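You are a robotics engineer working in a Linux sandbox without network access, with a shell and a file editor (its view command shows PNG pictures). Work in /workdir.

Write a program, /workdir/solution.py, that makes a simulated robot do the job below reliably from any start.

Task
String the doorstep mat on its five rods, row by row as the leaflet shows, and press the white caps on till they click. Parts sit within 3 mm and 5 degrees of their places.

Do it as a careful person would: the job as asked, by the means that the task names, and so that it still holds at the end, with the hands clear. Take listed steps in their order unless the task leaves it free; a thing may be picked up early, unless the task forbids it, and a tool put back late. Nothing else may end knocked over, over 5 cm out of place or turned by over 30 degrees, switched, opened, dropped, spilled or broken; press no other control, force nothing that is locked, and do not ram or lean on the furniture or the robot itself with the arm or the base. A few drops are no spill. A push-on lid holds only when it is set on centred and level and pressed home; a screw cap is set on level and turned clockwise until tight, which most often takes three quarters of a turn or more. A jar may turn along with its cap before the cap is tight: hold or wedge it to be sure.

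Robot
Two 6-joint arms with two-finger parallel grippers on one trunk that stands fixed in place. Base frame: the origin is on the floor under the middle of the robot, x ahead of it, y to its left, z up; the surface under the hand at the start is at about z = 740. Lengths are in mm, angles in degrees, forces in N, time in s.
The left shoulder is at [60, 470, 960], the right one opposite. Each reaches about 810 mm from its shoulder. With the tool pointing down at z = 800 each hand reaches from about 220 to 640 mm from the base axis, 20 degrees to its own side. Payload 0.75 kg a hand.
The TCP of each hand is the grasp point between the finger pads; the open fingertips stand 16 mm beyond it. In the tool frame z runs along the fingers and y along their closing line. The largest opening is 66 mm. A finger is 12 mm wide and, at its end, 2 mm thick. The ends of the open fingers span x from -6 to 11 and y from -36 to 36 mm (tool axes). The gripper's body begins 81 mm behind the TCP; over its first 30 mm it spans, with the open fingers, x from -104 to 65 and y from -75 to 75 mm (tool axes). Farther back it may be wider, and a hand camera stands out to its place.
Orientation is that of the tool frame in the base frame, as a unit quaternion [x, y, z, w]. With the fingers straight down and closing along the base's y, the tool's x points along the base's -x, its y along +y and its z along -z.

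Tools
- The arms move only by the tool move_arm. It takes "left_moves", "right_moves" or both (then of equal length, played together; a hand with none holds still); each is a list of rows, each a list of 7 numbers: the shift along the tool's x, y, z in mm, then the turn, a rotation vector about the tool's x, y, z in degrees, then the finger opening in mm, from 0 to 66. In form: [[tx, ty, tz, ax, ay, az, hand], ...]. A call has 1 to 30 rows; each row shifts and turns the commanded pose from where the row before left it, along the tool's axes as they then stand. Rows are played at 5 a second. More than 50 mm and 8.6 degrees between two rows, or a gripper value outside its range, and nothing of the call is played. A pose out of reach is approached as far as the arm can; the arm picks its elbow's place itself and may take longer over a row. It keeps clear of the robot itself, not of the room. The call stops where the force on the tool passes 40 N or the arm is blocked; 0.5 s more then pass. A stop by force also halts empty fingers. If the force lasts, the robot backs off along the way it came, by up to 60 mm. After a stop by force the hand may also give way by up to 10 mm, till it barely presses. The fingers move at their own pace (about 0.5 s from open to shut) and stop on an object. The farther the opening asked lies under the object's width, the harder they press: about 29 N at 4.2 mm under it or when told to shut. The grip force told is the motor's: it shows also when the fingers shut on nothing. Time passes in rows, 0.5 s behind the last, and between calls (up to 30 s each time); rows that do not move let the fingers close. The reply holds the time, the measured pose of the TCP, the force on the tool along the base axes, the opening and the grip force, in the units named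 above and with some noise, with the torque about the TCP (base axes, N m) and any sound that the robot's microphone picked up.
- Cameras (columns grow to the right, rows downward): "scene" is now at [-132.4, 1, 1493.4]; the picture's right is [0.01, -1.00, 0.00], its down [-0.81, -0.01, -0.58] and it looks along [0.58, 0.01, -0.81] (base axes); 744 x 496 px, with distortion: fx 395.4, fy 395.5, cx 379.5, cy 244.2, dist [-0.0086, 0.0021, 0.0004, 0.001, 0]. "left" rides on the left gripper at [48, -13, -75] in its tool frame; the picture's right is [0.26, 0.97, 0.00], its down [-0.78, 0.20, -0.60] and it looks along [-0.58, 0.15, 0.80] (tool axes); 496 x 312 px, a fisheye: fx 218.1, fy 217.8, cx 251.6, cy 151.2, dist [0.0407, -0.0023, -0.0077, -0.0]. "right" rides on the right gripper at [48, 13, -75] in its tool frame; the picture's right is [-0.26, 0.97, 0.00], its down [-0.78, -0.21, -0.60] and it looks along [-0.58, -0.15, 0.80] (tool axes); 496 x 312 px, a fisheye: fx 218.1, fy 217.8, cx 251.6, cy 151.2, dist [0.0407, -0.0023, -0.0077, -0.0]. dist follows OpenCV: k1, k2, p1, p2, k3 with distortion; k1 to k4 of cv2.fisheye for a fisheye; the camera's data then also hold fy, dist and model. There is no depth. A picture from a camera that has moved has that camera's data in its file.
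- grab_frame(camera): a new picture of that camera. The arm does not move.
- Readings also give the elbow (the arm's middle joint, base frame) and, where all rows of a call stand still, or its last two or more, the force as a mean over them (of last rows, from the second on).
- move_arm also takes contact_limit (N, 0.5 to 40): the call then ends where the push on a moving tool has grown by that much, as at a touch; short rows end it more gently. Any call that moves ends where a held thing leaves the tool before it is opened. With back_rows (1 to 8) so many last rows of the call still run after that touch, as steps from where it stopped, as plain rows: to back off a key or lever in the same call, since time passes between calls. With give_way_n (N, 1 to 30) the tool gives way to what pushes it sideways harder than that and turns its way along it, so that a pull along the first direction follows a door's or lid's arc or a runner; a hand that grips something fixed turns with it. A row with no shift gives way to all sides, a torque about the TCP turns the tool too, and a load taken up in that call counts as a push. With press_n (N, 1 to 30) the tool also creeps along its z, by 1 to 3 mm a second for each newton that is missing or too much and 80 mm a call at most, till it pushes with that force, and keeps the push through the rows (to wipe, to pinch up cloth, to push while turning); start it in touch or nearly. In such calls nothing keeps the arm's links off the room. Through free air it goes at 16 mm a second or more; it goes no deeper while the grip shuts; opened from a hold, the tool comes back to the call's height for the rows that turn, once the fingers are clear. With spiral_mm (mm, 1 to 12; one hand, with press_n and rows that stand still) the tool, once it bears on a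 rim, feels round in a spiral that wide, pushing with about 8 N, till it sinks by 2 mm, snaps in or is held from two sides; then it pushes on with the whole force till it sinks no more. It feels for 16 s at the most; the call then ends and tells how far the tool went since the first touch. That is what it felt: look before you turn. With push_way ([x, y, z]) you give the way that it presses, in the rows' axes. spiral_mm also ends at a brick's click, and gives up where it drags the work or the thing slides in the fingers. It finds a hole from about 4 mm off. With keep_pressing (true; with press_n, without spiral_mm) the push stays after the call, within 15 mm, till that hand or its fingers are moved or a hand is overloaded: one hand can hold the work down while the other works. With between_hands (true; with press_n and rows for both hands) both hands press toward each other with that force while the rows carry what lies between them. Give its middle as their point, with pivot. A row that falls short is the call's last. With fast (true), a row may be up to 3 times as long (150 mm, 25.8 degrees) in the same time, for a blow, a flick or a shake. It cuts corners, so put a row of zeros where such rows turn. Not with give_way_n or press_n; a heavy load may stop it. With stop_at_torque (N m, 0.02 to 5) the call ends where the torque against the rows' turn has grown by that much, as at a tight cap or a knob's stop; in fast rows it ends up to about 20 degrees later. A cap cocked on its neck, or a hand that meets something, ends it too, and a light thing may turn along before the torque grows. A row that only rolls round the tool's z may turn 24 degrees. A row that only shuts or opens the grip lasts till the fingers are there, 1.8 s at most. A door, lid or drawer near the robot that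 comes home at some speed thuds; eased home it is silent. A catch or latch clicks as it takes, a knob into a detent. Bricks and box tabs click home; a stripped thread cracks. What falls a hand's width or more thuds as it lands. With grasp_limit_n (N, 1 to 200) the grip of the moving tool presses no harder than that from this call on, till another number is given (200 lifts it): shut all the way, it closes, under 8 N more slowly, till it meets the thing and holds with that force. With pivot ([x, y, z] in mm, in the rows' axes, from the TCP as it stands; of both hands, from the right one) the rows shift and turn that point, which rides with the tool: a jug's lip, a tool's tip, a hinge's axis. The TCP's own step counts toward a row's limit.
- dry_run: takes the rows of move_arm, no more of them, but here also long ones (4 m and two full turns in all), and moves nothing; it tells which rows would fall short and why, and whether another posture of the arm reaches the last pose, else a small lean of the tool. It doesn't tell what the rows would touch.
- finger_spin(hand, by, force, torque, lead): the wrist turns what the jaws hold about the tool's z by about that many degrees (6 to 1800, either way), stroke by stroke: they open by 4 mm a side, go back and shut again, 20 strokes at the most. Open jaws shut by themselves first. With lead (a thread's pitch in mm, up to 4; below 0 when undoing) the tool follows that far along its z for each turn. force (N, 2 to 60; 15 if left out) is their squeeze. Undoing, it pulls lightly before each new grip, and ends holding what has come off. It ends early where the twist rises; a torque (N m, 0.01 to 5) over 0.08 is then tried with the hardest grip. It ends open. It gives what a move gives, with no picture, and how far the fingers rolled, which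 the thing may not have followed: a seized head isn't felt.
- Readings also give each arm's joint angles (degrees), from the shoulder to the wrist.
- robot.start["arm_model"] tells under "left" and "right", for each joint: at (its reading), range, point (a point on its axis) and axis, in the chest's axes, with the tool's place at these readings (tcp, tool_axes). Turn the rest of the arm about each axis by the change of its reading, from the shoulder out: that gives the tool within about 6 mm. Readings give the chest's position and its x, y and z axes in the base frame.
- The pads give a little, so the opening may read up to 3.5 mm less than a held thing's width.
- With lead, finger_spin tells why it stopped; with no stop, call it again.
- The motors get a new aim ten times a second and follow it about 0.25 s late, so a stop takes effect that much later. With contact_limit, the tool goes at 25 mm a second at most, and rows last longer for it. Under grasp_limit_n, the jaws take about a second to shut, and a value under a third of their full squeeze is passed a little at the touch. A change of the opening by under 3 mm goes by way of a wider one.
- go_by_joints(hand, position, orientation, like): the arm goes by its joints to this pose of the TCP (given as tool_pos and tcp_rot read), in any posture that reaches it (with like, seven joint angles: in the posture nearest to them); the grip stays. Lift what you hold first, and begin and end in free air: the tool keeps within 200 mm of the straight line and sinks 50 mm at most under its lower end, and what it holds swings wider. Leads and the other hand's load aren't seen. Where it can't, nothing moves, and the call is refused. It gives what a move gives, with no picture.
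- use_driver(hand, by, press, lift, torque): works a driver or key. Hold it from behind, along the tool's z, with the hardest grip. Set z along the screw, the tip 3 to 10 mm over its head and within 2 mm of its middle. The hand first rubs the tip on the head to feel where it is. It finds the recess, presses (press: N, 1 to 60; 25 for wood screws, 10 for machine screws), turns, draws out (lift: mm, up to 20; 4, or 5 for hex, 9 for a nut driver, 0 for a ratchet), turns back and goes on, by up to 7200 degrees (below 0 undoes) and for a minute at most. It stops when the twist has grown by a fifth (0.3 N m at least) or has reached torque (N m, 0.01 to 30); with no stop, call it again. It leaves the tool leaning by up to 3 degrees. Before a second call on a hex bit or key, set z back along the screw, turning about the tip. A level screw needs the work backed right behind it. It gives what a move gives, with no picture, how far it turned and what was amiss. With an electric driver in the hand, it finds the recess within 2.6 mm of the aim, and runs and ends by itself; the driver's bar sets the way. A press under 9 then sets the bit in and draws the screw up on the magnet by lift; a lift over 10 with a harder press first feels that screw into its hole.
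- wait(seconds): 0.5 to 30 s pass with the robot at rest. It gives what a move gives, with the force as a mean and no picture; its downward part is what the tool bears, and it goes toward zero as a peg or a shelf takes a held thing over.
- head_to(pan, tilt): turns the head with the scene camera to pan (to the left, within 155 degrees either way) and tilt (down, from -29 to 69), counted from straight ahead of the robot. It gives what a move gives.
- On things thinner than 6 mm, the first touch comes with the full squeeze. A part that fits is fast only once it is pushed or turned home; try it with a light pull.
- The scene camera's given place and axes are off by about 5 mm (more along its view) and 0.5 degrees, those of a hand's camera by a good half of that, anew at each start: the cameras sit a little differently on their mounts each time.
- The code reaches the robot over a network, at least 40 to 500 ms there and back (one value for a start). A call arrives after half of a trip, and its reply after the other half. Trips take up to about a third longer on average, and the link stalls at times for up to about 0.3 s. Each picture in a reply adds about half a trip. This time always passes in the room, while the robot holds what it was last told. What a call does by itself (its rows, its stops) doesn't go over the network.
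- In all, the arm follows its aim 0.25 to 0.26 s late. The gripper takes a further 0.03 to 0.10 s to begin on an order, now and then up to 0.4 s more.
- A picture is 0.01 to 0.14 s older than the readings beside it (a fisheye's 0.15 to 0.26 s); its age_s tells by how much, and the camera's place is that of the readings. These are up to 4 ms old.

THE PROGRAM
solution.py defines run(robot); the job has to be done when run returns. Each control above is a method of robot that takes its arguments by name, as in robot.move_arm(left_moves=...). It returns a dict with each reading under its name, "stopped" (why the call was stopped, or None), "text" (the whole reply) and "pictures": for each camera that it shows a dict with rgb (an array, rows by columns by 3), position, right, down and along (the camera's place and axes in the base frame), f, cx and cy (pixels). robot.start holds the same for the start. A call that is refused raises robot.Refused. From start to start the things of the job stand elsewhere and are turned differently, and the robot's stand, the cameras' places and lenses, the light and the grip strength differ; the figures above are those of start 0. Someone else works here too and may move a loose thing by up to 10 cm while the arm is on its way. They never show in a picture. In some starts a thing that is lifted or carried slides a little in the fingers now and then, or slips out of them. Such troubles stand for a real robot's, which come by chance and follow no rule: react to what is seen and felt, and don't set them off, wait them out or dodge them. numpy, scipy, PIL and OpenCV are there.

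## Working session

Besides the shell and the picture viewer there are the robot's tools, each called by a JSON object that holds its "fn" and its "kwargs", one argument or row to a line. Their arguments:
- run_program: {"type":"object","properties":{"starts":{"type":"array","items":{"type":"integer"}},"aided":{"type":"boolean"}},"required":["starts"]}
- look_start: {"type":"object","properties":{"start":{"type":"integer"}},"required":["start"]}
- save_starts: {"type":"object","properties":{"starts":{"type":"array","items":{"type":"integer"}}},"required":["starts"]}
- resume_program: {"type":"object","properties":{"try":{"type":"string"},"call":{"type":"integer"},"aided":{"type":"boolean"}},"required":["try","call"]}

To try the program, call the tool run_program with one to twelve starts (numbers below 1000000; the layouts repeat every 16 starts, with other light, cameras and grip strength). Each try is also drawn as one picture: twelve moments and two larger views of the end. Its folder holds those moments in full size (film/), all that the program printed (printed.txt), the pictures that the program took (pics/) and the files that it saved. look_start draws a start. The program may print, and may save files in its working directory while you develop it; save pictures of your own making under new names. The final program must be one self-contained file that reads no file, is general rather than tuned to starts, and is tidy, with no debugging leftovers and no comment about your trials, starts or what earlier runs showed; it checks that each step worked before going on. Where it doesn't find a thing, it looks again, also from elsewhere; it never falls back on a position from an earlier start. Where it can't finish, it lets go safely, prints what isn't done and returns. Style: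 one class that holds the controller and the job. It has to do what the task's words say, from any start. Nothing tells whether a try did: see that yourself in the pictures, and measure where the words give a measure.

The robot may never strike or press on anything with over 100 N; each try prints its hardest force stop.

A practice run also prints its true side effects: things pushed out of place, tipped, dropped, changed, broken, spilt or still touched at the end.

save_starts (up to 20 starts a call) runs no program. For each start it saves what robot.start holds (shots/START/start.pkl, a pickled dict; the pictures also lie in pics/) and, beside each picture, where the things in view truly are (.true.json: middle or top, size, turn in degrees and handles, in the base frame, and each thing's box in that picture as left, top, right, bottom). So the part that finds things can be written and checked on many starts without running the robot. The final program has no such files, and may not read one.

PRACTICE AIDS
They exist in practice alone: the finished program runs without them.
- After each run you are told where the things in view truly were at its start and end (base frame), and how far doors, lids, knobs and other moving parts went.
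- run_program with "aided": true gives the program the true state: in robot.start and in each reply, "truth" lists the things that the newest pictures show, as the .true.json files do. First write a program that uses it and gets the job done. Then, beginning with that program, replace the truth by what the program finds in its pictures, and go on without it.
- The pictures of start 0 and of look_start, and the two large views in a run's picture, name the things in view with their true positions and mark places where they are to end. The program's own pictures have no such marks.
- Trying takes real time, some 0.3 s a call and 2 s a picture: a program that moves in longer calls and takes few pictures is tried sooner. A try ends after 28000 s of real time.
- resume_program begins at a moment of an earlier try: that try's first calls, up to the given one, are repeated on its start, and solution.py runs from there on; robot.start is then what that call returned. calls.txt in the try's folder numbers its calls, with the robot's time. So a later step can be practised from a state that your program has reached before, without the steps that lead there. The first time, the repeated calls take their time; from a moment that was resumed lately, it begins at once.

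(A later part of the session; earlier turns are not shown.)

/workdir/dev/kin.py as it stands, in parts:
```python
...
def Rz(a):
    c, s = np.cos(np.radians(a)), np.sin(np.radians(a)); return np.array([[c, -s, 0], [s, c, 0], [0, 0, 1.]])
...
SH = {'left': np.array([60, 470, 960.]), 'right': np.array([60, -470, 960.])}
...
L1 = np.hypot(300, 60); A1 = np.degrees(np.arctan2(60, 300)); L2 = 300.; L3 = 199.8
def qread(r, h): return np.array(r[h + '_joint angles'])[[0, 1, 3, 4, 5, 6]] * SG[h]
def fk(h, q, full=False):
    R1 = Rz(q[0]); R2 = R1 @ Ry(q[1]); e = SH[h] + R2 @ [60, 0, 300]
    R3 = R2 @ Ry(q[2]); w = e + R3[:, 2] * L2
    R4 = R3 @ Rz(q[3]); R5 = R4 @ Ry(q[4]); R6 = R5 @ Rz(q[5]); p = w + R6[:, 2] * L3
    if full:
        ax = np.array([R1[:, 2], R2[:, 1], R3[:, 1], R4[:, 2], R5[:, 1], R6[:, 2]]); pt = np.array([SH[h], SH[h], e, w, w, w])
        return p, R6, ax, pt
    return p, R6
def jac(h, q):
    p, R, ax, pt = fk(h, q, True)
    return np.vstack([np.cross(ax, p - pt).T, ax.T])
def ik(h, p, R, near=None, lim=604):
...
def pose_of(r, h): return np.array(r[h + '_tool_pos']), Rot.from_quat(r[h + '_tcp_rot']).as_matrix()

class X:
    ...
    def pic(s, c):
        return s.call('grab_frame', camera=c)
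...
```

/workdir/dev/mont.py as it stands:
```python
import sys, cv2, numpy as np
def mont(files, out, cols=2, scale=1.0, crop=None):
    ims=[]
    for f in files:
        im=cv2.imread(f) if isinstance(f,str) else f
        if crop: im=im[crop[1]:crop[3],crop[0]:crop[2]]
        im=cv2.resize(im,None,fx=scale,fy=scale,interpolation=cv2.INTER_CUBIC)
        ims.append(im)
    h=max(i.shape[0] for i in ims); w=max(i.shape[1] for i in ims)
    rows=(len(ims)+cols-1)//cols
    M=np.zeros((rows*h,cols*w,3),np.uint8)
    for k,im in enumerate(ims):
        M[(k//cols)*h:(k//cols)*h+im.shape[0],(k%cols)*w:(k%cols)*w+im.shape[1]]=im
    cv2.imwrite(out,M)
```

```bash
cd /workdir; cat > dev/fric.py <<'EOF'
import sys; sys.path.insert(0,'dev')
from kin import *
import cv2
np.set_printoptions(precision=2,suppress=True,linewidth=150)
try:
    import matplotlib; print('mpl ok')
except Exception as e: print(e)
for run in ('004_start0','004_start16','004_start2'):
    L=pickle.load(open('runs/%s/log.pkl'%run,'rb'))
    for h in ('left','right'):
        D=[];T=[];S=[];Q=[];qp=None
        for n,k,r,c in L:
            if n=='move_arm' and h+'_moves' in k:
                qc=ik(h,*c[h],lim=606); q=qread(r,h); J=jac(h,q)
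                tau=J[:3].T@np.array(r[h+'_wrist_force'])/1000+J[3:].T@np.array(r[h+'_moment'])
                if qp is not None: D.append(q-qc);T.append(tau);S.append(qc-qp);Q.append(q)
                qp=qc
        D,T,S,Q=map(np.array,(D,T,S,Q))
        print(run,h)
        for j in range(6):
            A=np.c_[T[:,j],np.ones(len(T))]; co=np.linalg.lstsq(A,D[:,j],rcond=None)[0]
            u=S[:,j]>5; d=S[:,j]<-5
            print('  j',j,'deg/Nm,off',co,'res %.2f'%np.std(D[:,j]-A@co),'up %.2f+-%.2f down %.2f+-%.2f'%(D[u,j].mean(),D[u,j].std(),D[d,j].mean(),D[d,j].std()),'tau up %.2f+-%.2f down %.2f+-%.2f'%(T[u,j].mean(),T[u,j].std(),T[d,j].mean(),T[d,j].std()))
EOF
python3 dev/fric.py
```

```text
No module named 'matplotlib'
004_start0 left
  j 0 deg/Nm,off [0.06 0.15] res 0.18 up 0.07+-0.21 down 0.25+-0.18 tau up -0.02+-0.23 down 0.16+-0.20
  j 1 deg/Nm,off [-0.29  0.55] res 0.94 up -0.53+-0.22 down 1.33+-0.31 tau up 0.65+-0.28 down 0.12+-0.27
  j 2 deg/Nm,off [ 0.17 -0.06] res 0.20 up -0.42+-0.16 down 0.35+-0.22 tau up -2.02+-0.66 down 2.24+-0.70
  j 3 deg/Nm,off [ 0.04 -0.55] res 0.38 up -0.65+-0.39 down -0.49+-0.36 tau up 0.05+-0.15 down 0.00+-0.16
  j 4 deg/Nm,off [-0.06  0.17] res 0.28 up -0.05+-0.17 down 0.41+-0.25 tau up 0.71+-1.20 down -0.77+-1.10
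  j 5 deg/Nm,off [2.83 0.4 ] res 0.32 up 0.21+-0.25 down 0.61+-0.26 tau up -0.01+-0.02 down 0.01+-0.03
004_start0 right
  j 0 deg/Nm,off [ 0.2  -0.04] res 0.15 up -0.13+-0.12 down -0.01+-0.18 tau up -0.08+-0.25 down 0.05+-0.22
  j 1 deg/Nm,off [-0.31  0.36] res 0.91 up -0.58+-0.20 down 1.27+-0.35 tau up 0.65+-0.88 down 0.09+-0.55
  j 2 deg/Nm,off [ 0.16 -0.08] res 0.34 up -0.47+-0.21 down 0.36+-0.38 tau up -2.23+-0.51 down 2.65+-0.65
  j 3 deg/Nm,off [0.37 0.28] res 0.48 up 0.25+-0.37 down 0.39+-0.62 tau up -0.01+-0.14 down -0.00+-0.09
  j 4 deg/Nm,off [-0.05  0.15] res 0.36 up -0.14+-0.26 down 0.42+-0.23 tau up 0.73+-1.67 down -0.49+-1.07
  j 5 deg/Nm,off [ 3.19 -0.25] res 0.37 up -0.41+-0.24 down 0.03+-0.34 tau up -0.02+-0.03 down 0.02+-0.02
004_start16 left
  j 0 deg/Nm,off [0.14 0.09] res 0.18 up -0.00+-0.20 down 0.15+-0.20 tau up -0.12+-0.23 down 0.18+-0.31
  j 1 deg/Nm,off [-0.26  0.44] res 0.98 up -0.67+-0.27 down 1.24+-0.35 tau up 0.63+-0.36 down 0.14+-0.27
  j 2 deg/Nm,off [0.17 0.07] res 0.29 up -0.32+-0.24 down 0.51+-0.31 tau up -2.03+-0.56 down 2.42+-0.68
  j 3 deg/Nm,off [ 0.12 -0.63] res 0.43 up -0.70+-0.39 down -0.65+-0.45 tau up 0.08+-0.13 down -0.03+-0.13
  j 4 deg/Nm,off [-0.06 -0.02] res 0.28 up -0.21+-0.20 down 0.21+-0.24 tau up 0.76+-1.32 down -0.74+-1.08
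  j 5 deg/Nm,off [4.88 0.33] res 0.35 up 0.24+-0.44 down 0.47+-0.27 tau up -0.00+-0.03 down 0.01+-0.03
004_start16 right
  j 0 deg/Nm,off [0.04 0.01] res 0.22 up -0.07+-0.18 down 0.05+-0.31 tau up -0.18+-0.25 down 0.03+-0.19
  j 1 deg/Nm,off [-0.27  0.26] res 0.87 up -0.61+-0.34 down 1.08+-0.36 tau up 0.72+-0.88 down 0.11+-0.47
  j 2 deg/Nm,off [ 0.12 -0.11] res 0.45 up -0.46+-0.24 down 0.27+-0.54 tau up -2.19+-0.52 down 2.71+-0.64
  j 3 deg/Nm,off [0.3  0.32] res 0.49 up 0.28+-0.38 down 0.42+-0.57 tau up -0.02+-0.17 down -0.04+-0.11
  j 4 deg/Nm,off [-0.01  0.22] res 0.39 up -0.08+-0.29 down 0.50+-0.24 tau up 0.77+-1.67 down -0.43+-1.12
  j 5 deg/Nm,off [ 1.4  -0.17] res 0.41 up -0.33+-0.30 down 0.09+-0.39 tau up -0.01+-0.03 down 0.01+-0.03
004_start2 left
  j 0 deg/Nm,off [0.15 0.21] res 0.21 up 0.06+-0.15 down 0.34+-0.20 tau up -0.12+-0.36 down 0.25+-0.28
  j 1 deg/Nm,off [-0.33  0.33] res 0.89 up -0.73+-0.27 down 1.04+-0.27 tau up 0.71+-0.31 down 0.07+-0.28
  j 2 deg/Nm,off [0.17 0.19] res 0.25 up -0.17+-0.24 down 0.62+-0.24 tau up -1.82+-0.61 down 2.37+-0.55
  j 3 deg/Nm,off [ 0.92 -0.69] res 0.46 up -0.75+-0.46 down -0.70+-0.56 tau up 0.06+-0.10 down -0.01+-0.14
  j 4 deg/Nm,off [-0.07 -0.09] res 0.38 up -0.40+-0.24 down 0.26+-0.28 tau up 0.75+-1.28 down -0.63+-1.01
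  j 5 deg/Nm,off [3.76 0.54] res 0.47 up 0.35+-0.55 down 0.75+-0.32 tau up -0.01+-0.03 down 0.02+-0.04
004_start2 right
  j 0 deg/Nm,off [0.09 0.02] res 0.19 up -0.12+-0.16 down 0.11+-0.18 tau up -0.16+-0.28 down -0.00+-0.20
  j 1 deg/Nm,off [-0.24  0.32] res 0.85 up -0.54+-0.25 down 1.13+-0.43 tau up 0.75+-0.96 down 0.09+-0.63
  j 2 deg/Nm,off [ 0.15 -0.04] res 0.34 up -0.42+-0.27 down 0.45+-0.35 tau up -2.43+-0.46 down 2.92+-0.66
  j 3 deg/Nm,off [0.88 0.11] res 0.45 up 0.03+-0.40 down 0.26+-0.53 tau up -0.05+-0.14 down -0.02+-0.11
  j 4 deg/Nm,off [-0.04  0.1 ] res 0.32 up -0.16+-0.24 down 0.32+-0.23 tau up 0.92+-1.71 down -0.47+-1.18
  j 5 deg/Nm,off [ 2.7  -0.17] res 0.31 up -0.28+-0.26 down 0.04+-0.29 tau up -0.02+-0.03 down 0.02+-0.03
```

```bash
cd /workdir; cat > dev/cam.py <<'EOF'
import numpy as np, cv2
from scipy.spatial.transform import Rotation as Rot
class Cam:
    def __init__(s, pic):
        s.rgb=pic['rgb']; s.p=np.array(pic['position'],float)
        s.R=Rot.from_matrix(np.array([pic['right'],pic['down'],pic['along']]).T).as_matrix()
        s.f=np.array([pic['f'],pic.get('fy',pic['f'])]); s.c=np.array([pic['cx'],pic['cy']]); s.k=np.array(pic['dist']); s.fish=pic['model']=='fisheye'
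    def pc(s,X):
        k=s.k
        if s.fish:
            r=np.hypot(X[...,0],X[...,1])+1e-9; t=np.arctan2(r,X[...,2]); t2=np.minimum(t*t,2.5)
            return X[...,:2]*(t*(1+t2*(k[0]+t2*(k[1]+t2*(k[2]+t2*k[3]))))/r)[...,None]*s.f+s.c
        x=X[...,0]/X[...,2]; y=X[...,1]/X[...,2]; r2=x*x+y*y; g=1+r2*(k[0]+r2*(k[1]+r2*k[4]))
        return np.stack([x*g+2*k[2]*x*y+k[3]*(r2+2*x*x),y*g+k[2]*(r2+2*y*y)+2*k[3]*x*y],-1)*s.f+s.c
    def proj(s,X): return s.pc((np.asarray(X,float)-s.p)@s.R)
    def rayc(s,uv):
        d=(np.asarray(uv,float)-s.c)/s.f; k=s.k
        if s.fish:
            td=np.linalg.norm(d,axis=-1)+1e-9; t=td.copy()
            for _ in range(8):
                t2=t*t; t=td/(1+t2*(k[0]+t2*(k[1]+t2*(k[2]+t2*k[3]))))
            return np.concatenate([d*(np.sin(t)/td)[...,None],np.cos(t)[...,None]],-1)
        v=np.concatenate([d,np.ones(d.shape[:-1]+(1,))],-1)
        for _ in range(8): v[...,:2]+=d-(s.pc(v)-s.c)/s.f
        return v/np.linalg.norm(v,axis=-1,keepdims=True)
    def ray(s,uv): return s.rayc(uv)@s.R.T
    def hit(s,uv,z):
        d=s.ray(uv); return s.p+d*((z-s.p[2])/d[...,2])[...,None]
EOF
cat > dev/truepose.py <<'EOF'
import sys; sys.path.insert(0,'dev')
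from kin import *
from cam import *
from mont import mont
from scipy.optimize import least_squares
from scipy import ndimage as ndi
np.set_printoptions(precision=2,suppress=True,linewidth=150)
def landmarks(L):
    seen={}
    for l in L:
        for t in l[2].get('truth',[]): seen[(t['name'],tuple(t['centre']))]=t
    H=[];K=[]
    for t in seen.values():
        n=t['name']; c=np.array(t['centre']); c[2]=t['foot_top_z'][1]; u=Rz(t['yaw'])[:,0]
        if t['tilt']: continue
        o={'black mat link':[-40,40],'red mat link':[-40,40],'round spacer':[0],'long edge strip':[-160,-80,0,80,160]}.get(n,[])
        for a in o: H.append(c+a*u); K.append(n[:2])
        if n.startswith('mat') or n.startswith('lea'): print(t)
    return np.array(H),K
def blobs(rgb):
    g=cv2.GaussianBlur(rgb.astype(np.float32),(0,0),0.8).max(2)
    cl=cv2.morphologyEx(g,cv2.MORPH_CLOSE,cv2.getStructuringElement(cv2.MORPH_ELLIPSE,(17,17)))
    out=[]
    mn=(g==cv2.erode(g,np.ones((7,7))))&(g<0.72*cl)&(cl>35)
    a=np.linspace(0,2*np.pi,16,endpoint=False)
    for y,x in zip(*np.nonzero(mn)):
        best=0
        for r in (3,4,5.5,7,9,11):
            v=ndi.map_coordinates(g,[y+r*np.sin(a),x+r*np.cos(a)],order=1).min()
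            if v>best*1.08: best=v; rb=r
        if best>30 and g[y,x]<0.7*best:
            R=int(rb+1); Y,X=np.mgrid[y-R:y+R+1,x-R:x+R+1]
            if Y.min()<0 or X.min()<0 or Y.max()>=g.shape[0] or X.max()>=g.shape[1]: continue
            w=np.clip(g[y,x]+0.75*(best-g[y,x])-g[Y,X],0,0.5*(best-g[y,x]))*(np.hypot(Y-y,X-x)<=rb)
            out.append([(w*X).sum()/w.sum(),(w*Y).sum()/w.sum()])
    return np.array(out).reshape(-1,2)
def solve(c,H,B):
    if len(B)<4: return None
    rb=c.rayc(B); Xc=(H-c.p)@c.R; rh=Xc/np.linalg.norm(Xc,axis=1,keepdims=True); best=(0,None)
    for i,j in zip(*np.nonzero(rh@rb.T>np.cos(np.radians(9)))):
      for roll in (-4,-2,0,2,4):
        Q=(Rot.from_rotvec(rb[j]*np.radians(roll))*Rot.from_rotvec(np.cross(rh[i],rb[j]))).as_matrix()
        d=np.linalg.norm((rh@Q.T)[:,None]-rb[None],axis=2).min(1)*218
        sc=np.exp(-d**2/50).sum()
        if sc>best[0]: best=(sc,Q)
    if best[1] is None: return None
    x=np.r_[0,0,0,Rot.from_matrix(best[1]).as_rotvec()]
    f=lambda x:c.pc(Rot.from_rotvec(x[3:]).apply(Xc-x[:3]))
    for th in (10,6,4,3):
        D=np.linalg.norm(f(x)[:,None]-B[None],axis=2); i=np.nonzero(D.min(1)<th)[0]; j=D.argmin(1)[i]
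        if len(i)<4: return None
        x=least_squares(lambda x:np.r_[(f(x)[i]-B[j]).ravel(),x[:3]/20],x,loss='soft_l1').x
    return i,B[j],c.p+c.R@x[:3],c.R@Rot.from_rotvec(x[3:]).as_matrix().T,np.std(f(x)[i]-B[j])
if __name__=='__main__':
  for run in sys.argv[1:]:
    L=pickle.load(open('runs/%s/log.pkl'%run,'rb')); H,K=landmarks(L); V=[]; ims=[]; prev={}; cur={}
    for n,k,r,cm in L:
        if 'left_tool_pos' in r:
            last=r
            for h in ('left','right'):
                if n=='start' or h+'_moves' in k: prev[h]=cur.get(h); cur[h]=qread(r,h)
        if n=='grab_frame' and k['camera']!='scene':
            h=k['camera']; c=Cam(r['pictures'][h]); B=blobs(c.rgb); s=solve(c,H,B)
            im=c.rgb[...,::-1].copy()
            for b in B: cv2.circle(im,tuple(np.int32(b)),6,(255,0,0),1)
            for b in c.proj(H): cv2.circle(im,tuple(np.int32(b)),2,(255,0,255),-1)
            if s is not None:
                for b in s[1]: cv2.circle(im,tuple(np.int32(b)),8,(0,255,0),1)
                V.append(dict(h=h,cam=c,idx=s[0],uv=s[1],p=s[2],R=s[3],res=s[4],tool=pose_of(last,h),q=qread(last,h),dq=cur[h]-prev[h]))
            ims.append(im)
    print(run,len(V),np.median([v['res'] for v in V]),np.median([len(v['idx']) for v in V]))
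    pickle.dump((H,K,V),open('dev/tp_%s.pkl'%run,'wb'))
    mont(ims[::10],'view/m0.png',3,1)
EOF
python3 dev/truepose.py 004_start2 004_start16 004_start0; python3 -c "
import sys; sys.path.insert(0,'dev')
from truepose import *
H,K,V=pickle.load(open('dev/tp_004_start0.pkl','rb'))
for v in V[::3]:
    c=v['cam']; p,R=v['tool']; E=v['R']@c.R.T
    print(v['h'],np.round(v['q']),len(v['idx']),'%.2f'%v['res'],'tcp',v['p']+E@(p-c.p)-p,'rot',Rot.from_matrix(E).as_rotvec(degrees=True),'tool',Rot.from_matrix(R.T@E@R).as_rotvec(degrees=True))
"
```

```text
004_start2 85 0.13953850921763344 7.0
004_start16 82 0.4489801703161922 7.0
004_start0 87 0.20860159894101737 7.0
left [-18. -10. 129. -12.  42. -14.] 9 0.20 tcp [-3.17  1.31 -2.77] rot [1.42 1.39 0.71] tool [-1.67  1.13 -0.62]
left [-40.  26.  83.  -1.  73. -41.] 11 0.18 tcp [-0.69  4.55 -0.03] rot [ 2.71 -0.16  1.33] tool [-2.65 -0.19 -1.44]
left [-48.  31.  75.  -1.  72.  36.] 9 0.16 tcp [ 3.06  5.9  -1.28] rot [ 2.38 -0.2   1.4 ] tool [-0.52  2.37 -1.34]
left [-43.  27.  90.  -0.  63. -62.] 9 0.22 tcp [-0.71  3.94 -0.38] rot [ 2.6  -0.18  1.13] tool [-2.4  -0.99 -1.16]
left [-58.  18.  83.  10.  53. -55.] 11 0.13 tcp [ 0.54  3.82 -4.34] rot [ 1.72 -0.49  1.54] tool [-2.21 -0.56 -0.59]
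left [-52.  34.  77.  -6.  57.  95.] 5 0.09 tcp [ 5.08  4.48 -3.08] rot [2.18 0.62 0.74] tool [ 2.07  0.92 -0.74]
left [-30.  17. 104.   1.  59. 148.] 7 0.36 tcp [ 2.44  2.77 -0.03] rot [2.29 0.39 1.  ] tool [ 2.3  -0.32 -1.  ]
left [-16.  -2. 128. -26.  33.  -4.] 10 0.17 tcp [-4.09 -1.33 -3.83] rot [0.83 1.75 0.11] tool [-1.15  1.51 -0.43]
left [-3. 11. 89. -7. 86. 27.] 11 0.46 tcp [-1.33 11.44 -4.53] rot [0.21 1.41 0.95] tool [ 0.54  1.17 -1.12]
left [ -6.  16.  88. -17.  62. 106.] 9 0.79 tcp [ 3.98  7.77 -7.15] rot [-0.89  2.6   0.1 ] tool [ 2.13 -1.38 -1.05]
left [-12. -13. 122.  -3.  55.  86.] 12 1.06 tcp [ -6.29  15.68 -16.78] rot [-2.89 -0.49  1.47] tool [-0.97 -2.29 -2.13]
left [-25.  10. 109.   3.  66. 110.] 6 0.29 tcp [3.58 4.43 0.35] rot [2.21 0.77 0.94] tool [ 2.14  0.88 -0.99]
left [ -4.   3. 110.  -4.  58.  78.] 7 0.51 tcp [-4.1   6.77 -6.92] rot [-0.16  0.01  1.  ] tool [-0.06 -0.01 -1.01]
left [-11.  14.  93.  -9.  67. -17.] 6 0.16 tcp [-2.9   2.03 -1.42] rot [1.73 1.5  1.11] tool [-1.99  1.04 -1.19]
left [-15.  20.  78.  -5.  75.  85.] 10 0.31 tcp [ 1.63  3.41 -1.02] rot [1.84 1.43 1.4 ] tool [ 1.54  1.75 -1.39]
right [53. 29. 79. -7. 53. 70.] 7 0.15 tcp [-5.12  4.08  7.99] rot [ 0.99 -1.78 -0.85] tool [-1.2  -1.71  0.72]
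right [51. 24. 87.  0. 63. 29.] 7 0.12 tcp [-2.02  3.77  7.01] rot [ 0.63 -1.9  -1.02] tool [ 0.22 -2.05  0.88]
right [ 48.  33.  78.  -1.  69. -72.] 4 0.07 tcp [0.38 4.89 6.45] rot [ 0.33 -1.48 -0.86] tool [1.45 0.44 0.87]
right [40. 22. 86. -1. 82. 54.] 8 0.14 tcp [-0.01  4.4   6.36] rot [-0.09 -2.39 -0.96] tool [-0.6  -2.18  1.24]
right [52. 20. 89.  5. 48. 86.] 8 0.11 tcp [-3.66  2.2   7.45] rot [ 0.86 -1.4  -1.09] tool [-1.57 -0.98  0.67]
right [ 54.  40.  56.  -5.  76. 101.] 6 0.03 tcp [-2.95  4.93  7.32] rot [ 0.73 -1.81 -1.2 ] tool [-1.74 -0.91  1.16]
right [52. 24. 80. -5. 72. -5.] 11 0.09 tcp [-2.1   4.86  7.  ] rot [ 0.76 -2.01 -1.04] tool [ 1.37 -1.62  1.1 ]
right [ 41.  27.  78.  -2.  83. -26.] 10 0.11 tcp [0.65 4.65 6.66] rot [ 0.   -2.06 -1.09] tool [ 1.73 -0.86  1.3 ]
right [ 20.   2. 114.  -2.  67. -52.] 5 0.49 tcp [ 4.61 -6.3   0.37] rot [ 1.54 -2.33  0.11] tool [ 1.74 -2.19 -0.07]
right [ 27. -12. 138. -29.  37. -31.] 7 0.78 tcp [-4.84  1.51  2.94] rot [ 2.26 -3.05  0.41] tool [ 2.58 -2.66  0.94]
right [  7. -10. 119.  16.  51. -90.] 6 0.98 tcp [ 7.29 -0.9  12.54] rot [ 1.37  0.85 -2.65] tool [-0.12 -0.43  3.07]
right [  6.  -4. 119.  14.  58. -37.] 4 0.05 tcp [ 2.07 -8.34  5.12] rot [ 1.07 -1.27 -0.4 ] tool [-0.04 -1.7   0.22]
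right [  3.   6. 102.  15.  56. -84.] 7 0.76 tcp [-3.17 -6.54  5.12] rot [ 1.15 -1.43 -1.34] tool [ 1.58 -1.06  1.24]
right [  2. -14. 125.  22.  47. -87.] 7 0.72 tcp [  3.66 -10.19   4.98] rot [ 1.46 -0.2  -0.11] tool [ 0.01 -1.35  0.6 ]
```

View /workdir/view/m0.png

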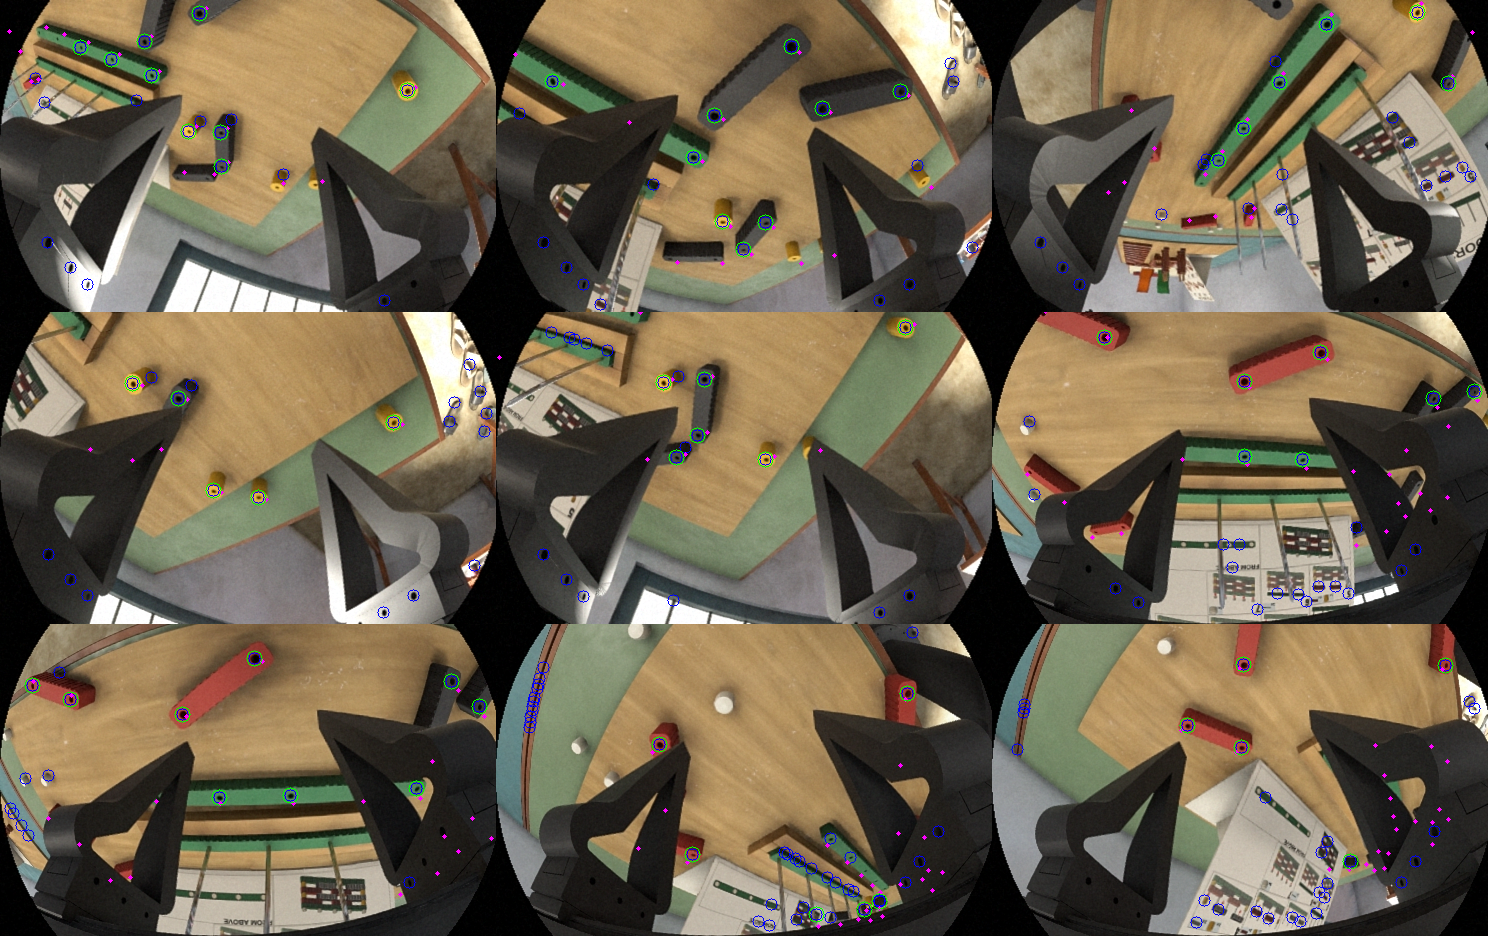

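```bash
cd /workdir; cat > dev/fitmodel.py <<'EOF'
import sys; sys.path.insert(0,'dev')
from truepose import *
def grav(h,q):
    p,R,ax,pt=fk(h,q,True)
    ms=[(0.9,0.5*(pt[1]+pt[2]),1),(0.8,0.5*(pt[2]+pt[3]),2),(0.8,pt[3]+R[:,2]*90-R[:,0]*10,5)]
    t=np.zeros(6)
    for m,c,upto in ms:
        for j in range(upto+1): t[j]+=ax[j]@np.cross((c-pt[j])/1000,[0,0,-9.81*m])
    return t
def build(V,terms):
    for v in V:
        h,q=v['h'],v['q']; J=jac(h,q)*np.pi/180; p,R=v['tool']; g=grav(h,q); c=v['cam']; cols=[];names=[]
        if 'off' in terms: cols+=list(J.T); names+=['o%d'%j for j in range(6)]
        if 'grav' in terms: cols+=[J[:,j]*g[j] for j in (1,2,3,4)]; names+=['g1','g2','g3','g4']
        if 'gs' in terms: cols+=[J[:,j]*np.tanh(g[j]/0.03) for j in (3,4)]; names+=['gs3','gs4']
        if 'back' in terms: cols+=[J[:,j]*np.clip(v['dq'][j],-1,1) for j in range(6)]; names+=['b%d'%j for j in range(6)]
        if 'gain' in terms: cols+=[J[:,j]*(q[j]-[0,15,90,0,70,0][j])/100 for j in range(6)]; names+=['k%d'%j for j in range(6)]
        if 'len' in terms:
            _,_,ax,pt=fk(h,q,True); cols+=[np.r_[(pt[2]-pt[1])/L1,0,0,0],np.r_[(pt[3]-pt[2])/L2,0,0,0]]; names+=['L1','L2']
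        if 'cam' in terms:
            cols+=[np.r_[R[:,i],0,0,0] for i in range(3)]+[np.r_[np.cross(R[:,i],p-c.p),R[:,i]]*np.pi/180 for i in range(3)]; names+=['cx','cy','cz','ca','cb','cc']
        if 'base' in terms:
            E=np.eye(3); cols+=[np.r_[E[i],0,0,0] for i in range(3)]+[np.r_[np.cross(E[i],p-SH[h]),E[i]]*np.pi/180 for i in range(2)]; names+=['Bx','By','Bz','Ba','Bb']
        v['A']=np.array(cols).T; v['nj']=sum(n[0] in 'ogbk' for n in names); v['Q']=np.linalg.solve(J,v['A'][:,:v['nj']])
    return names
def campose(v,x):
    nj=v['nj']; p0,R0=fk(v['h'],v['q']); p1,R1=fk(v['h'],v['q']+v['Q']@x[:nj]); d=v['A'][:,nj:]@x[nj:]
    E=Rot.from_rotvec(d[3:]).as_matrix()@R1@R0.T; c=v['cam']; p=v['tool'][0]
    return p+p1-p0+d[:3]+E@(c.p-p),E@c.R
def fit(H,V,terms):
    names=build(V,terms); n=len(names)
    def res(x,prior=True):
        Hh=H+np.c_[x[n:].reshape(-1,2),np.zeros(len(H))]; o=[]
        for v in V:
            p,R=campose(v,x[:n]); o.append((v['cam'].pc((Hh[v['idx']]-p)@R)-v['uv']).ravel())
        if prior: o+=[x[:n]*0.03,x[n:]*0.7]
        return np.concatenate(o)
    x=np.zeros(n+2*len(H))
    for it in range(8):
        r=res(x)
        if it in (0,1,3): Jm=np.array([(res(x+1e-3*e)-r)/1e-3 for e in np.eye(len(x))]).T
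        w=1/(1+(r/max(0.6,4*0.5**it))**2) if it else np.ones(len(r))
        x-=np.linalg.solve(Jm.T@(Jm*w[:,None]),Jm.T@(w*r))
    r=res(x,False)
    return names,x[:n],1.48*np.median(abs(r))
if __name__=='__main__':
  for run in ('004_start0','004_start16','004_start2'):
    H,K,V=pickle.load(open('dev/tp_%s.pkl'%run,'rb'))
    for h in ('left','right'):
        W=[v for v in V if v['h']==h and v['res']<0.6 and len(v['idx'])>4]
        print(run,h,len(W))
        for terms in (['off','cam'],['off','cam','grav'],['off','cam','grav','base'],['off','cam','grav','gs','back'],['off','cam','grav','gain','len','gs','back','base']):
            names,x,r=fit(H,W,terms); print('  %.2f'%r,' '.join('%s=%.2f'%a for a in zip(names,x)))
EOF
time python3 dev/fitmodel.py
```

```text
004_start0 left 39
  0.23 o0=-0.33 o1=-0.05 o2=-0.02 o3=1.68 o4=1.71 o5=-5.34 cx=3.58 cy=3.61 cz=0.81 ca=-0.00 cb=-0.27 cc=3.04
  0.25 o0=-0.30 o1=0.59 o2=0.01 o3=1.73 o4=1.70 o5=-2.26 g1=-0.04 g2=-0.14 g3=-0.61 g4=-0.08 cx=3.11 cy=0.93 cz=-0.65 ca=-0.01 cb=-0.21 cc=-0.03
  0.18 o0=-0.49 o1=0.25 o2=0.20 o3=1.71 o4=1.58 o5=-2.05 g1=0.01 g2=-0.05 g3=-0.15 g4=0.01 cx=2.51 cy=0.78 cz=0.36 ca=-0.02 cb=-0.20 cc=-0.27 Bx=4.55 By=-1.58 Bz=-0.17 Ba=0.07 Bb=-0.37
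  0.24 o0=-0.30 o1=0.56 o2=-0.01 o3=1.73 o4=1.70 o5=-2.16 g1=-0.04 g2=-0.14 g3=-0.58 g4=0.02 gs3=-0.02 gs4=-0.02 b0=0.00 b1=-0.00 b2=0.01 b3=-0.02 b4=0.01 b5=0.01 cx=3.14 cy=0.83 cz=-0.60 ca=-0.01 cb=-0.21 cc=-0.13
  0.15 o0=-0.54 o1=0.56 o2=-0.01 o3=1.71 o4=1.52 o5=-2.07 g1=-0.03 g2=0.01 g3=0.25 g4=0.32 gs3=-0.03 gs4=-0.04 b0=0.00 b1=-0.01 b2=-0.00 b3=-0.01 b4=0.01 b5=0.01 k0=-0.14 k1=0.41 k2=0.10 k3=0.13 k4=0.16 k5=-0.01 L1=0.10 L2=0.51 cx=2.51 cy=0.89 cz=1.07 ca=-0.00 cb=-0.21 cc=-0.25 Bx=3.85 By=-1.02 Bz=1.27 Ba=0.06 Bb=-0.38
004_start0 right 21
  0.26 o0=0.70 o1=0.13 o2=-0.17 o3=-1.11 o4=-1.12 o5=0.24 cx=1.50 cy=0.45 cz=-6.78 ca=-0.19 cb=-0.42 cc=1.63
  0.19 o0=0.72 o1=-0.83 o2=0.74 o3=-1.15 o4=-1.22 o5=1.58 g1=0.07 g2=-0.15 g3=0.59 g4=0.25 cx=1.05 cy=-0.39 cz=-5.52 ca=-0.17 cb=-0.29 cc=0.35
  0.14 o0=0.37 o1=0.81 o2=-0.27 o3=-1.06 o4=-1.26 o5=2.75 g1=-0.00 g2=-0.04 g3=0.05 g4=-0.09 cx=1.12 cy=-1.59 cz=-7.39 ca=-0.15 cb=-0.20 cc=-1.02 Bx=-5.65 By=0.56 Bz=-1.22 Ba=0.19 Bb=-0.67
  0.19 o0=0.73 o1=-0.82 o2=0.70 o3=-1.17 o4=-1.21 o5=1.37 g1=0.07 g2=-0.14 g3=0.55 g4=0.36 gs3=0.02 gs4=-0.01 b0=-0.00 b1=0.02 b2=0.02 b3=0.02 b4=0.01 b5=0.03 cx=0.92 cy=-0.08 cz=-5.55 ca=-0.17 cb=-0.29 cc=0.58
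  0.14 o0=0.42 o1=1.35 o2=-0.37 o3=-1.05 o4=-1.13 o5=4.09 g1=-0.02 g2=-0.09 g3=-0.70 g4=-0.66 gs3=0.02 gs4=0.01 b0=0.00 b1=0.00 b2=-0.01 b3=0.01 b4=-0.01 b5=0.01 k0=-0.08 k1=-0.41 k2=-0.32 k3=-0.49 k4=-0.34 k5=0.07 L1=1.57 L2=-0.38 cx=1.72 cy=-2.60 cz=-8.36 ca=-0.12 cb=-0.20 cc=-2.37 Bx=-6.16 By=-0.35 Bz=-2.64 Ba=0.26 Bb=-0.74
004_start16 left 37
  0.24 o0=-0.08 o1=-0.08 o2=-0.06 o3=1.67 o4=1.70 o5=-5.91 cx=1.13 cy=5.32 cz=1.85 ca=0.02 cb=-0.59 cc=3.46
  0.23 o0=-0.14 o1=0.51 o2=0.14 o3=1.74 o4=1.67 o5=-1.72 g1=-0.04 g2=-0.17 g3=-0.65 g4=-0.16 cx=0.34 cy=1.59 cz=0.20 ca=0.02 cb=-0.52 cc=-0.73
  0.17 o0=-0.47 o1=0.22 o2=0.26 o3=1.68 o4=1.60 o5=-3.42 g1=0.01 g2=-0.06 g3=-0.14 g4=-0.08 cx=0.10 cy=3.17 cz=1.18 ca=0.02 cb=-0.50 cc=0.96 Bx=6.12 By=-1.92 Bz=-0.57 Ba=0.02 Bb=-0.42
  0.23 o0=-0.16 o1=0.55 o2=-0.06 o3=1.73 o4=1.70 o5=-1.68 g1=-0.03 g2=-0.14 g3=-0.55 g4=-0.18 gs3=-0.02 gs4=-0.01 b0=-0.01 b1=0.00 b2=0.01 b3=-0.01 b4=-0.01 b5=-0.01 cx=0.36 cy=1.51 cz=0.05 ca=0.01 cb=-0.51 cc=-0.76
  0.15 o0=-0.52 o1=0.43 o2=-0.09 o3=1.68 o4=1.57 o5=-2.91 g1=-0.03 g2=0.09 g3=-0.16 g4=-0.40 gs3=-0.02 gs4=-0.03 b0=-0.00 b1=-0.01 b2=-0.00 b3=0.00 b4=-0.00 b5=-0.01 k0=-0.16 k1=0.38 k2=-0.25 k3=-0.16 k4=-0.41 k5=0.02 L1=0.54 L2=1.53 cx=0.04 cy=2.81 cz=1.52 ca=0.03 cb=-0.48 cc=0.46 Bx=5.13 By=-1.36 Bz=-0.05 Ba=0.00 Bb=-0.44
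004_start16 right 13
  0.45 o0=0.66 o1=0.00 o2=0.05 o3=-0.97 o4=-0.99 o5=10.91 cx=-0.66 cy=-8.91 cz=8.12 ca=0.66 cb=-1.01 cc=-8.50
  0.36 o0=0.56 o1=-0.98 o2=1.52 o3=-0.88 o4=-1.30 o5=8.01 g1=0.09 g2=-0.27 g3=0.42 g4=-0.72 cx=-1.79 cy=-5.60 cz=7.73 ca=0.75 cb=-0.85 cc=-5.68
  0.23 o0=0.47 o1=2.11 o2=-0.81 o3=-0.95 o4=-1.71 o5=5.05 g1=-0.04 g2=0.14 g3=0.30 g4=-0.24 cx=-4.86 cy=-3.06 cz=8.03 ca=0.84 cb=-0.29 cc=-2.88 Bx=-6.35 By=-3.18 Bz=0.73 Ba=0.95 Bb=-1.23
  0.34 o0=0.59 o1=-1.29 o2=1.73 o3=-1.02 o4=-1.18 o5=11.61 g1=0.10 g2=-0.31 g3=0.32 g4=-0.27 gs3=0.14 gs4=-0.02 b0=0.00 b1=0.06 b2=0.03 b3=-0.01 b4=0.02 b5=-0.09 cx=-1.07 cy=-8.05 cz=9.60 ca=0.88 cb=-0.88 cc=-9.17
  0.20 o0=0.67 o1=3.23 o2=-1.02 o3=-0.93 o4=-1.61 o5=4.44 g1=-0.10 g2=0.12 g3=-0.40 g4=-1.01 gs3=0.05 gs4=0.02 b0=0.00 b1=0.01 b2=0.01 b3=0.01 b4=-0.01 b5=0.01 k0=-0.38 k1=0.03 k2=-0.34 k3=0.31 k4=-0.23 k5=-0.02 L1=1.93 L2=2.21 cx=-5.33 cy=-2.91 cz=5.82 ca=0.74 cb=-0.18 cc=-2.20 Bx=-9.01 By=-5.59 Bz=-1.07 Ba=1.18 Bb=-1.62
004_start2 left 38
  0.17 o0=2.16 o1=-0.21 o2=-0.00 o3=-5.54 o4=-1.05 o5=5.74 cx=1.33 cy=-3.72 cz=0.29 ca=-0.03 cb=-0.22 cc=-0.72
  0.21 o0=1.68 o1=-1.13 o2=0.35 o3=-5.60 o4=-0.91 o5=9.01 g1=0.08 g2=0.09 g3=0.60 g4=-0.24 cx=0.41 cy=-6.32 cz=1.45 ca=-0.02 cb=-0.24 cc=-3.95
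  0.16 o0=1.85 o1=-0.37 o2=0.19 o3=-5.52 o4=-1.10 o5=5.46 g1=0.02 g2=-0.03 g3=0.24 g4=0.06 cx=1.38 cy=-3.62 cz=0.75 ca=-0.05 cb=-0.22 cc=-0.46 Bx=-4.76 By=3.31 Bz=0.37 Ba=-0.12 Bb=0.05
  0.21 o0=1.70 o1=-1.31 o2=0.50 o3=-5.60 o4=-0.98 o5=8.27 g1=0.09 g2=0.07 g3=0.80 g4=0.00 gs3=-0.02 gs4=-0.05 b0=0.00 b1=-0.03 b2=-0.02 b3=0.01 b4=0.00 b5=-0.01 cx=0.58 cy=-5.53 cz=1.71 ca=0.00 cb=-0.24 cc=-3.20
  0.14 o0=1.86 o1=0.03 o2=0.82 o3=-5.53 o4=-1.21 o5=5.80 g1=-0.09 g2=-0.08 g3=0.09 g4=0.03 gs3=-0.02 gs4=-0.02 b0=-0.00 b1=0.01 b2=-0.00 b3=0.00 b4=-0.01 b5=-0.02 k0=0.01 k1=0.50 k2=-0.71 k3=-0.28 k4=-0.35 k5=0.05 L1=2.02 L2=1.22 cx=1.40 cy=-3.76 cz=1.28 ca=-0.02 cb=-0.20 cc=-0.76 Bx=-5.10 By=3.37 Bz=-0.40 Ba=-0.14 Bb=-0.01
004_start2 right 27
  0.31 o0=-0.99 o1=0.14 o2=-0.64 o3=4.27 o4=-2.04 o5=0.73 cx=3.87 cy=-0.53 cz=-2.58 ca=0.06 cb=-0.30 cc=-1.27
  0.31 o0=-0.90 o1=-0.91 o2=0.03 o3=4.18 o4=-2.26 o5=2.08 g1=0.08 g2=-0.03 g3=0.48 g4=0.25 cx=4.33 cy=-1.54 cz=-0.94 ca=0.06 cb=-0.37 cc=-2.51
  0.22 o0=-1.32 o1=1.11 o2=-0.84 o3=4.11 o4=-2.37 o5=1.35 g1=-0.01 g2=0.03 g3=-0.14 g4=-0.10 cx=3.73 cy=-0.38 cz=-2.96 ca=0.16 cb=-0.21 cc=-1.76 Bx=-10.74 By=-4.37 Bz=-0.07 Ba=0.84 Bb=-0.42
  0.32 o0=-0.88 o1=-0.99 o2=0.02 o3=4.17 o4=-2.28 o5=1.29 g1=0.08 g2=0.02 g3=0.78 g4=0.17 gs3=0.00 gs4=-0.01 b0=0.01 b1=0.04 b2=0.02 b3=0.03 b4=0.03 b5=-0.02 cx=4.21 cy=-0.88 cz=-1.28 ca=0.03 cb=-0.41 cc=-1.67
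  0.21 o0=-1.32 o1=0.98 o2=-1.01 o3=4.13 o4=-2.28 o5=0.33 g1=-0.01 g2=0.13 g3=0.47 g4=-0.39 gs3=-0.06 gs4=0.00 b0=-0.00 b1=0.01 b2=-0.00 b3=0.00 b4=-0.01 b5=-0.05 k0=0.02 k1=0.18 k2=-0.04 k3=0.39 k4=-0.17 k5=0.03 L1=-0.12 L2=1.21 cx=3.49 cy=0.61 cz=-2.73 ca=0.17 cb=-0.20 cc=-0.74 Bx=-10.86 By=-4.72 Bz=-0.18 Ba=0.95 Bb=-0.47
real	0m18.738s
user	0m28.284s
sys	0m0.092s
```

```bash
cd /workdir; cat > dev/cal0.py <<'EOF'
import sys; sys.path.insert(0,'dev')
from fitmodel import *
def truefk(h,q,x):
    g=grav(h,q)
    p,R=fk(h,q+x[:6]+np.r_[0,x[17:21]*g[1:5],0])
    B=Rot.from_rotvec([x[15],x[16],0],degrees=True).as_matrix()
    return SH[h]+x[12:15]+B@(p-SH[h]),B@R
def qof(h,tool,q):
    for _ in range(2):
        p,R=fk(h,q); J=jac(h,q)*np.pi/180; W=np.r_[[1/0.08]*3,[1/0.0007]*3]
        e=np.r_[tool[0]-p,Rot.from_matrix(tool[1]@R.T).as_rotvec()]
        q=q+np.linalg.lstsq(np.vstack([J*W[:,None],np.eye(6)/0.1]),np.r_[e*W,np.zeros(6)],rcond=None)[0]
    return q
def truecam(v,x):
    c=v['cam']; p0,R0=v['tool']; p,R=truefk(v['h'],v['q2'],x)
    return p+R@v['mp'],R@v['mR']
SIG=np.r_[2,1,1,4,4,4,3,3,4,.3,.3,.3,6,6,3,.7,.7,.05,.1,.2,.2]
def cal(run):
    H,K,V=pickle.load(open('dev/tp_%s.pkl'%run,'rb')); out={}
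    for h in ('left','right'):
        A=[v for v in V if v['h']==h]
        mp=np.array([v['tool'][1].T@(v['cam'].p-v['tool'][0]) for v in A]); mR=Rot.from_matrix([v['tool'][1].T@v['cam'].R for v in A])
        print('mount',mp.mean(0),mp.std(0),(mR*mR.mean().inv()).as_rotvec(degrees=True).std(0))
        d=np.array([v['tool'][1].T@(fk(h,v['q'])[0]-v['tool'][0]) for v in A]); print('fk-read tool',d.mean(0),d.std(0))
        d=np.array([(fk(h,v['q'])[0]-v['tool'][0]) for v in A]); print('fk-read',d.mean(0),d.std(0))
        for mode in (0,1,2):
            for v in A:
                v['mp']=mp.mean(0); v['mR']=mR.mean().as_matrix(); Rt=v['cam'].R@v['mR'].T
                v['q2']=[v['q'],qof(h,v['tool'],v['q']),qof(h,(v['cam'].p-Rt@v['mp'],Rt),v['q'])][mode]
            W=[v for v in A if v['res']<0.6 and len(v['idx'])>4]
            def res(x,prior=True):
                Hh=H+np.c_[x[21:].reshape(-1,2),np.zeros(len(H))]; o=[]
                for v in W:
                    p,R=truecam(v,x); o.append((v['cam'].pc((Hh[v['idx']]-p)@R)-v['uv']).ravel())
                return np.concatenate(o+([x[:21]/SIG*0.2,x[21:]*0.7] if prior else []))
            x=np.zeros(21+2*len(H))
            for it in range(10):
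                r=res(x)
                if it in (0,1,3): Jm=np.array([(res(x+1e-3*e)-r)/1e-3 for e in np.eye(len(x))]).T
                w=1/(1+(r/max(0.5,4*0.5**it))**2) if it else np.ones(len(r)); w[-len(x):]=1
                x-=np.linalg.solve(Jm.T@(Jm*w[:,None]),Jm.T@(w*r))
            print(h,mode,'%.3f'%(1.48*np.median(abs(res(x,False)))),x[:21])
        out[h]=x[:21]
    for v in V: v['p'],v['R']=truecam(v,out[v['h']])
    for v in V: v['cam'].p,v['cam'].R=v['p'],v['R']
    pickle.dump((out,V),open('dev/cal_%s.pkl'%run,'wb'))
if __name__=='__main__':
    for run in sys.argv[1:]: cal(run)
EOF
python3 dev/cal0.py 004_start0 004_start2
cat > dev/ortho.py <<'EOF'
import sys; sys.path.insert(0,'dev')
from cal0 import *
def plane(c,o,u,v,nu,nv,s):
    a,b=np.meshgrid(np.arange(nu)*s,np.arange(nv)*s); X=np.array(o)+a[...,None]*u+b[...,None]*v
    uv=c.proj(X).astype(np.float32); return cv2.remap(c.rgb[...,::-1].copy(),uv[...,0],uv[...,1],cv2.INTER_CUBIC)
if __name__=='__main__':
    out,V=pickle.load(open('dev/cal_004_start0.pkl','rb')); ims=[]
    for v in V:
        c=v['cam']; uv=c.proj([556,-17,900])
        if 100<uv[0]<400 and 20<uv[1]<290 and abs(c.p[1])<200:
            im=plane(c,[556,183,950],[0,-1,0],[0,0,-1],800,420,0.5)
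            for z in range(740,951,10): cv2.line(im,(0,(950-z)*2),(800 if z in (930,770) else 15,(950-z)*2),(255,0,0),1)
            for k in range(5): cv2.line(im,(80+160*k,0),(80+160*k,25),(0,0,255),1)
            ims.append(im)
    print(len(ims)); mont(ims[:3]+ims[-3:],'view/m0.png',2)
EOF
python3 dev/ortho.py
```

```text
mount [ 47.88 -12.66 -74.04] [0.48 0.49 0.25] [0.05 0.06 0.05]
fk-read tool [-0.13  0.06  0.24] [0.33 0.36 0.29]
fk-read [ 0.34 -0.13 -0.18] [0.25 0.27 0.31]
left 0 0.556 [-0.46 -0.08  0.5   1.74  1.62 -2.51  0.    0.    0.    0.    0.    0.    4.46 -1.47 -3.64 -0.14 -0.62  0.03 -0.08  0.6   0.48]
left 1 0.496 [-0.47  0.07  0.42  1.74  1.73 -2.52  0.    0.    0.    0.    0.    0.    4.44 -1.37 -4.29 -0.14 -0.67  0.03 -0.12  0.77  0.53]
left 2 0.488 [-0.49 -0.06  0.55  1.78  1.7  -2.56  0.    0.    0.    0.    0.    0.    3.92 -1.24 -4.09 -0.08 -0.6   0.03 -0.14  0.46  0.48]
mount [ 48.57  13.21 -74.27] [0.38 0.56 0.22] [0.06 0.06 0.05]
fk-read tool [-0.15 -0.19  0.21] [0.29 0.38 0.23]
fk-read [ 0.34  0.15 -0.16] [0.24 0.32 0.26]
right 0 0.463 [ 0.4   1.05 -0.71 -1.   -2.23  1.85  0.    0.    0.    0.    0.    0.   -6.08 -1.36 11.99  0.22 -0.54 -0.02  0.28 -0.27  1.04]
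right 1 0.409 [ 0.43  1.27 -0.51 -1.04 -2.23  1.8   0.    0.    0.    0.    0.    0.   -6.41 -1.63 12.28  0.25 -0.54 -0.03  0.18 -0.08  0.95]
right 2 0.268 [ 0.38  1.3  -0.67 -1.   -2.15  1.75  0.    0.    0.    0.    0.    0.   -6.06 -0.8  10.26  0.37 -0.72 -0.03  0.22  0.57  1.  ]
mount [ 47.81 -12.53 -73.98] [0.63 0.56 0.22] [0.08 0.06 0.04]
fk-read tool [-0.24  0.04  0.14] [0.38 0.39 0.22]
fk-read [ 0.38 -0.26 -0.08] [0.3  0.24 0.23]
left 0 0.746 [ 2.25  0.7  -1.06 -5.56 -0.86  5.48  0.    0.    0.    0.    0.    0.   -9.69  0.06 -2.97 -0.46 -0.65 -0.04  0.17  0.08 -0.05]
left 1 0.729 [ 2.18  0.27 -0.82 -5.62 -0.91  5.47  0.    0.    0.    0.    0.    0.   -8.15  0.15 -3.81 -0.38 -0.53 -0.02  0.16  0.3  -0.18]
left 2 0.778 [ 2.2   0.86 -1.15 -5.6  -0.82  5.48  0.    0.    0.    0.    0.    0.   -9.97  0.28 -2.94 -0.39 -0.7  -0.05  0.17  0.24 -0.36]
mount [ 48.72  13.19 -74.28] [0.44 0.62 0.19] [0.06 0.07 0.05]
fk-read tool [-0.02 -0.14  0.21] [0.28 0.37 0.32]
fk-read [ 0.3   0.15 -0.18] [0.25 0.28 0.29]
right 0 0.441 [ -1.32   1.46  -1.41   4.24  -2.23  -0.36   0.     0.     0.     0.     0.     0.   -13.3   -6.27   1.22   0.83  -0.72  -0.04   0.16   0.87   0.2 ]
right 1 0.498 [ -1.34   1.82  -1.29   4.25  -2.31  -0.45   0.     0.     0.     0.     0.     0.   -13.66  -6.19   1.58   0.9   -0.84  -0.05   0.08   1.13   0.51]
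right 2 0.688 [ -1.43   2.41  -1.5    4.31  -2.36  -0.52   0.     0.     0.     0.     0.     0.   -15.26  -5.96   0.57   1.12  -1.25  -0.06   0.09   1.33   0.41]
14
```

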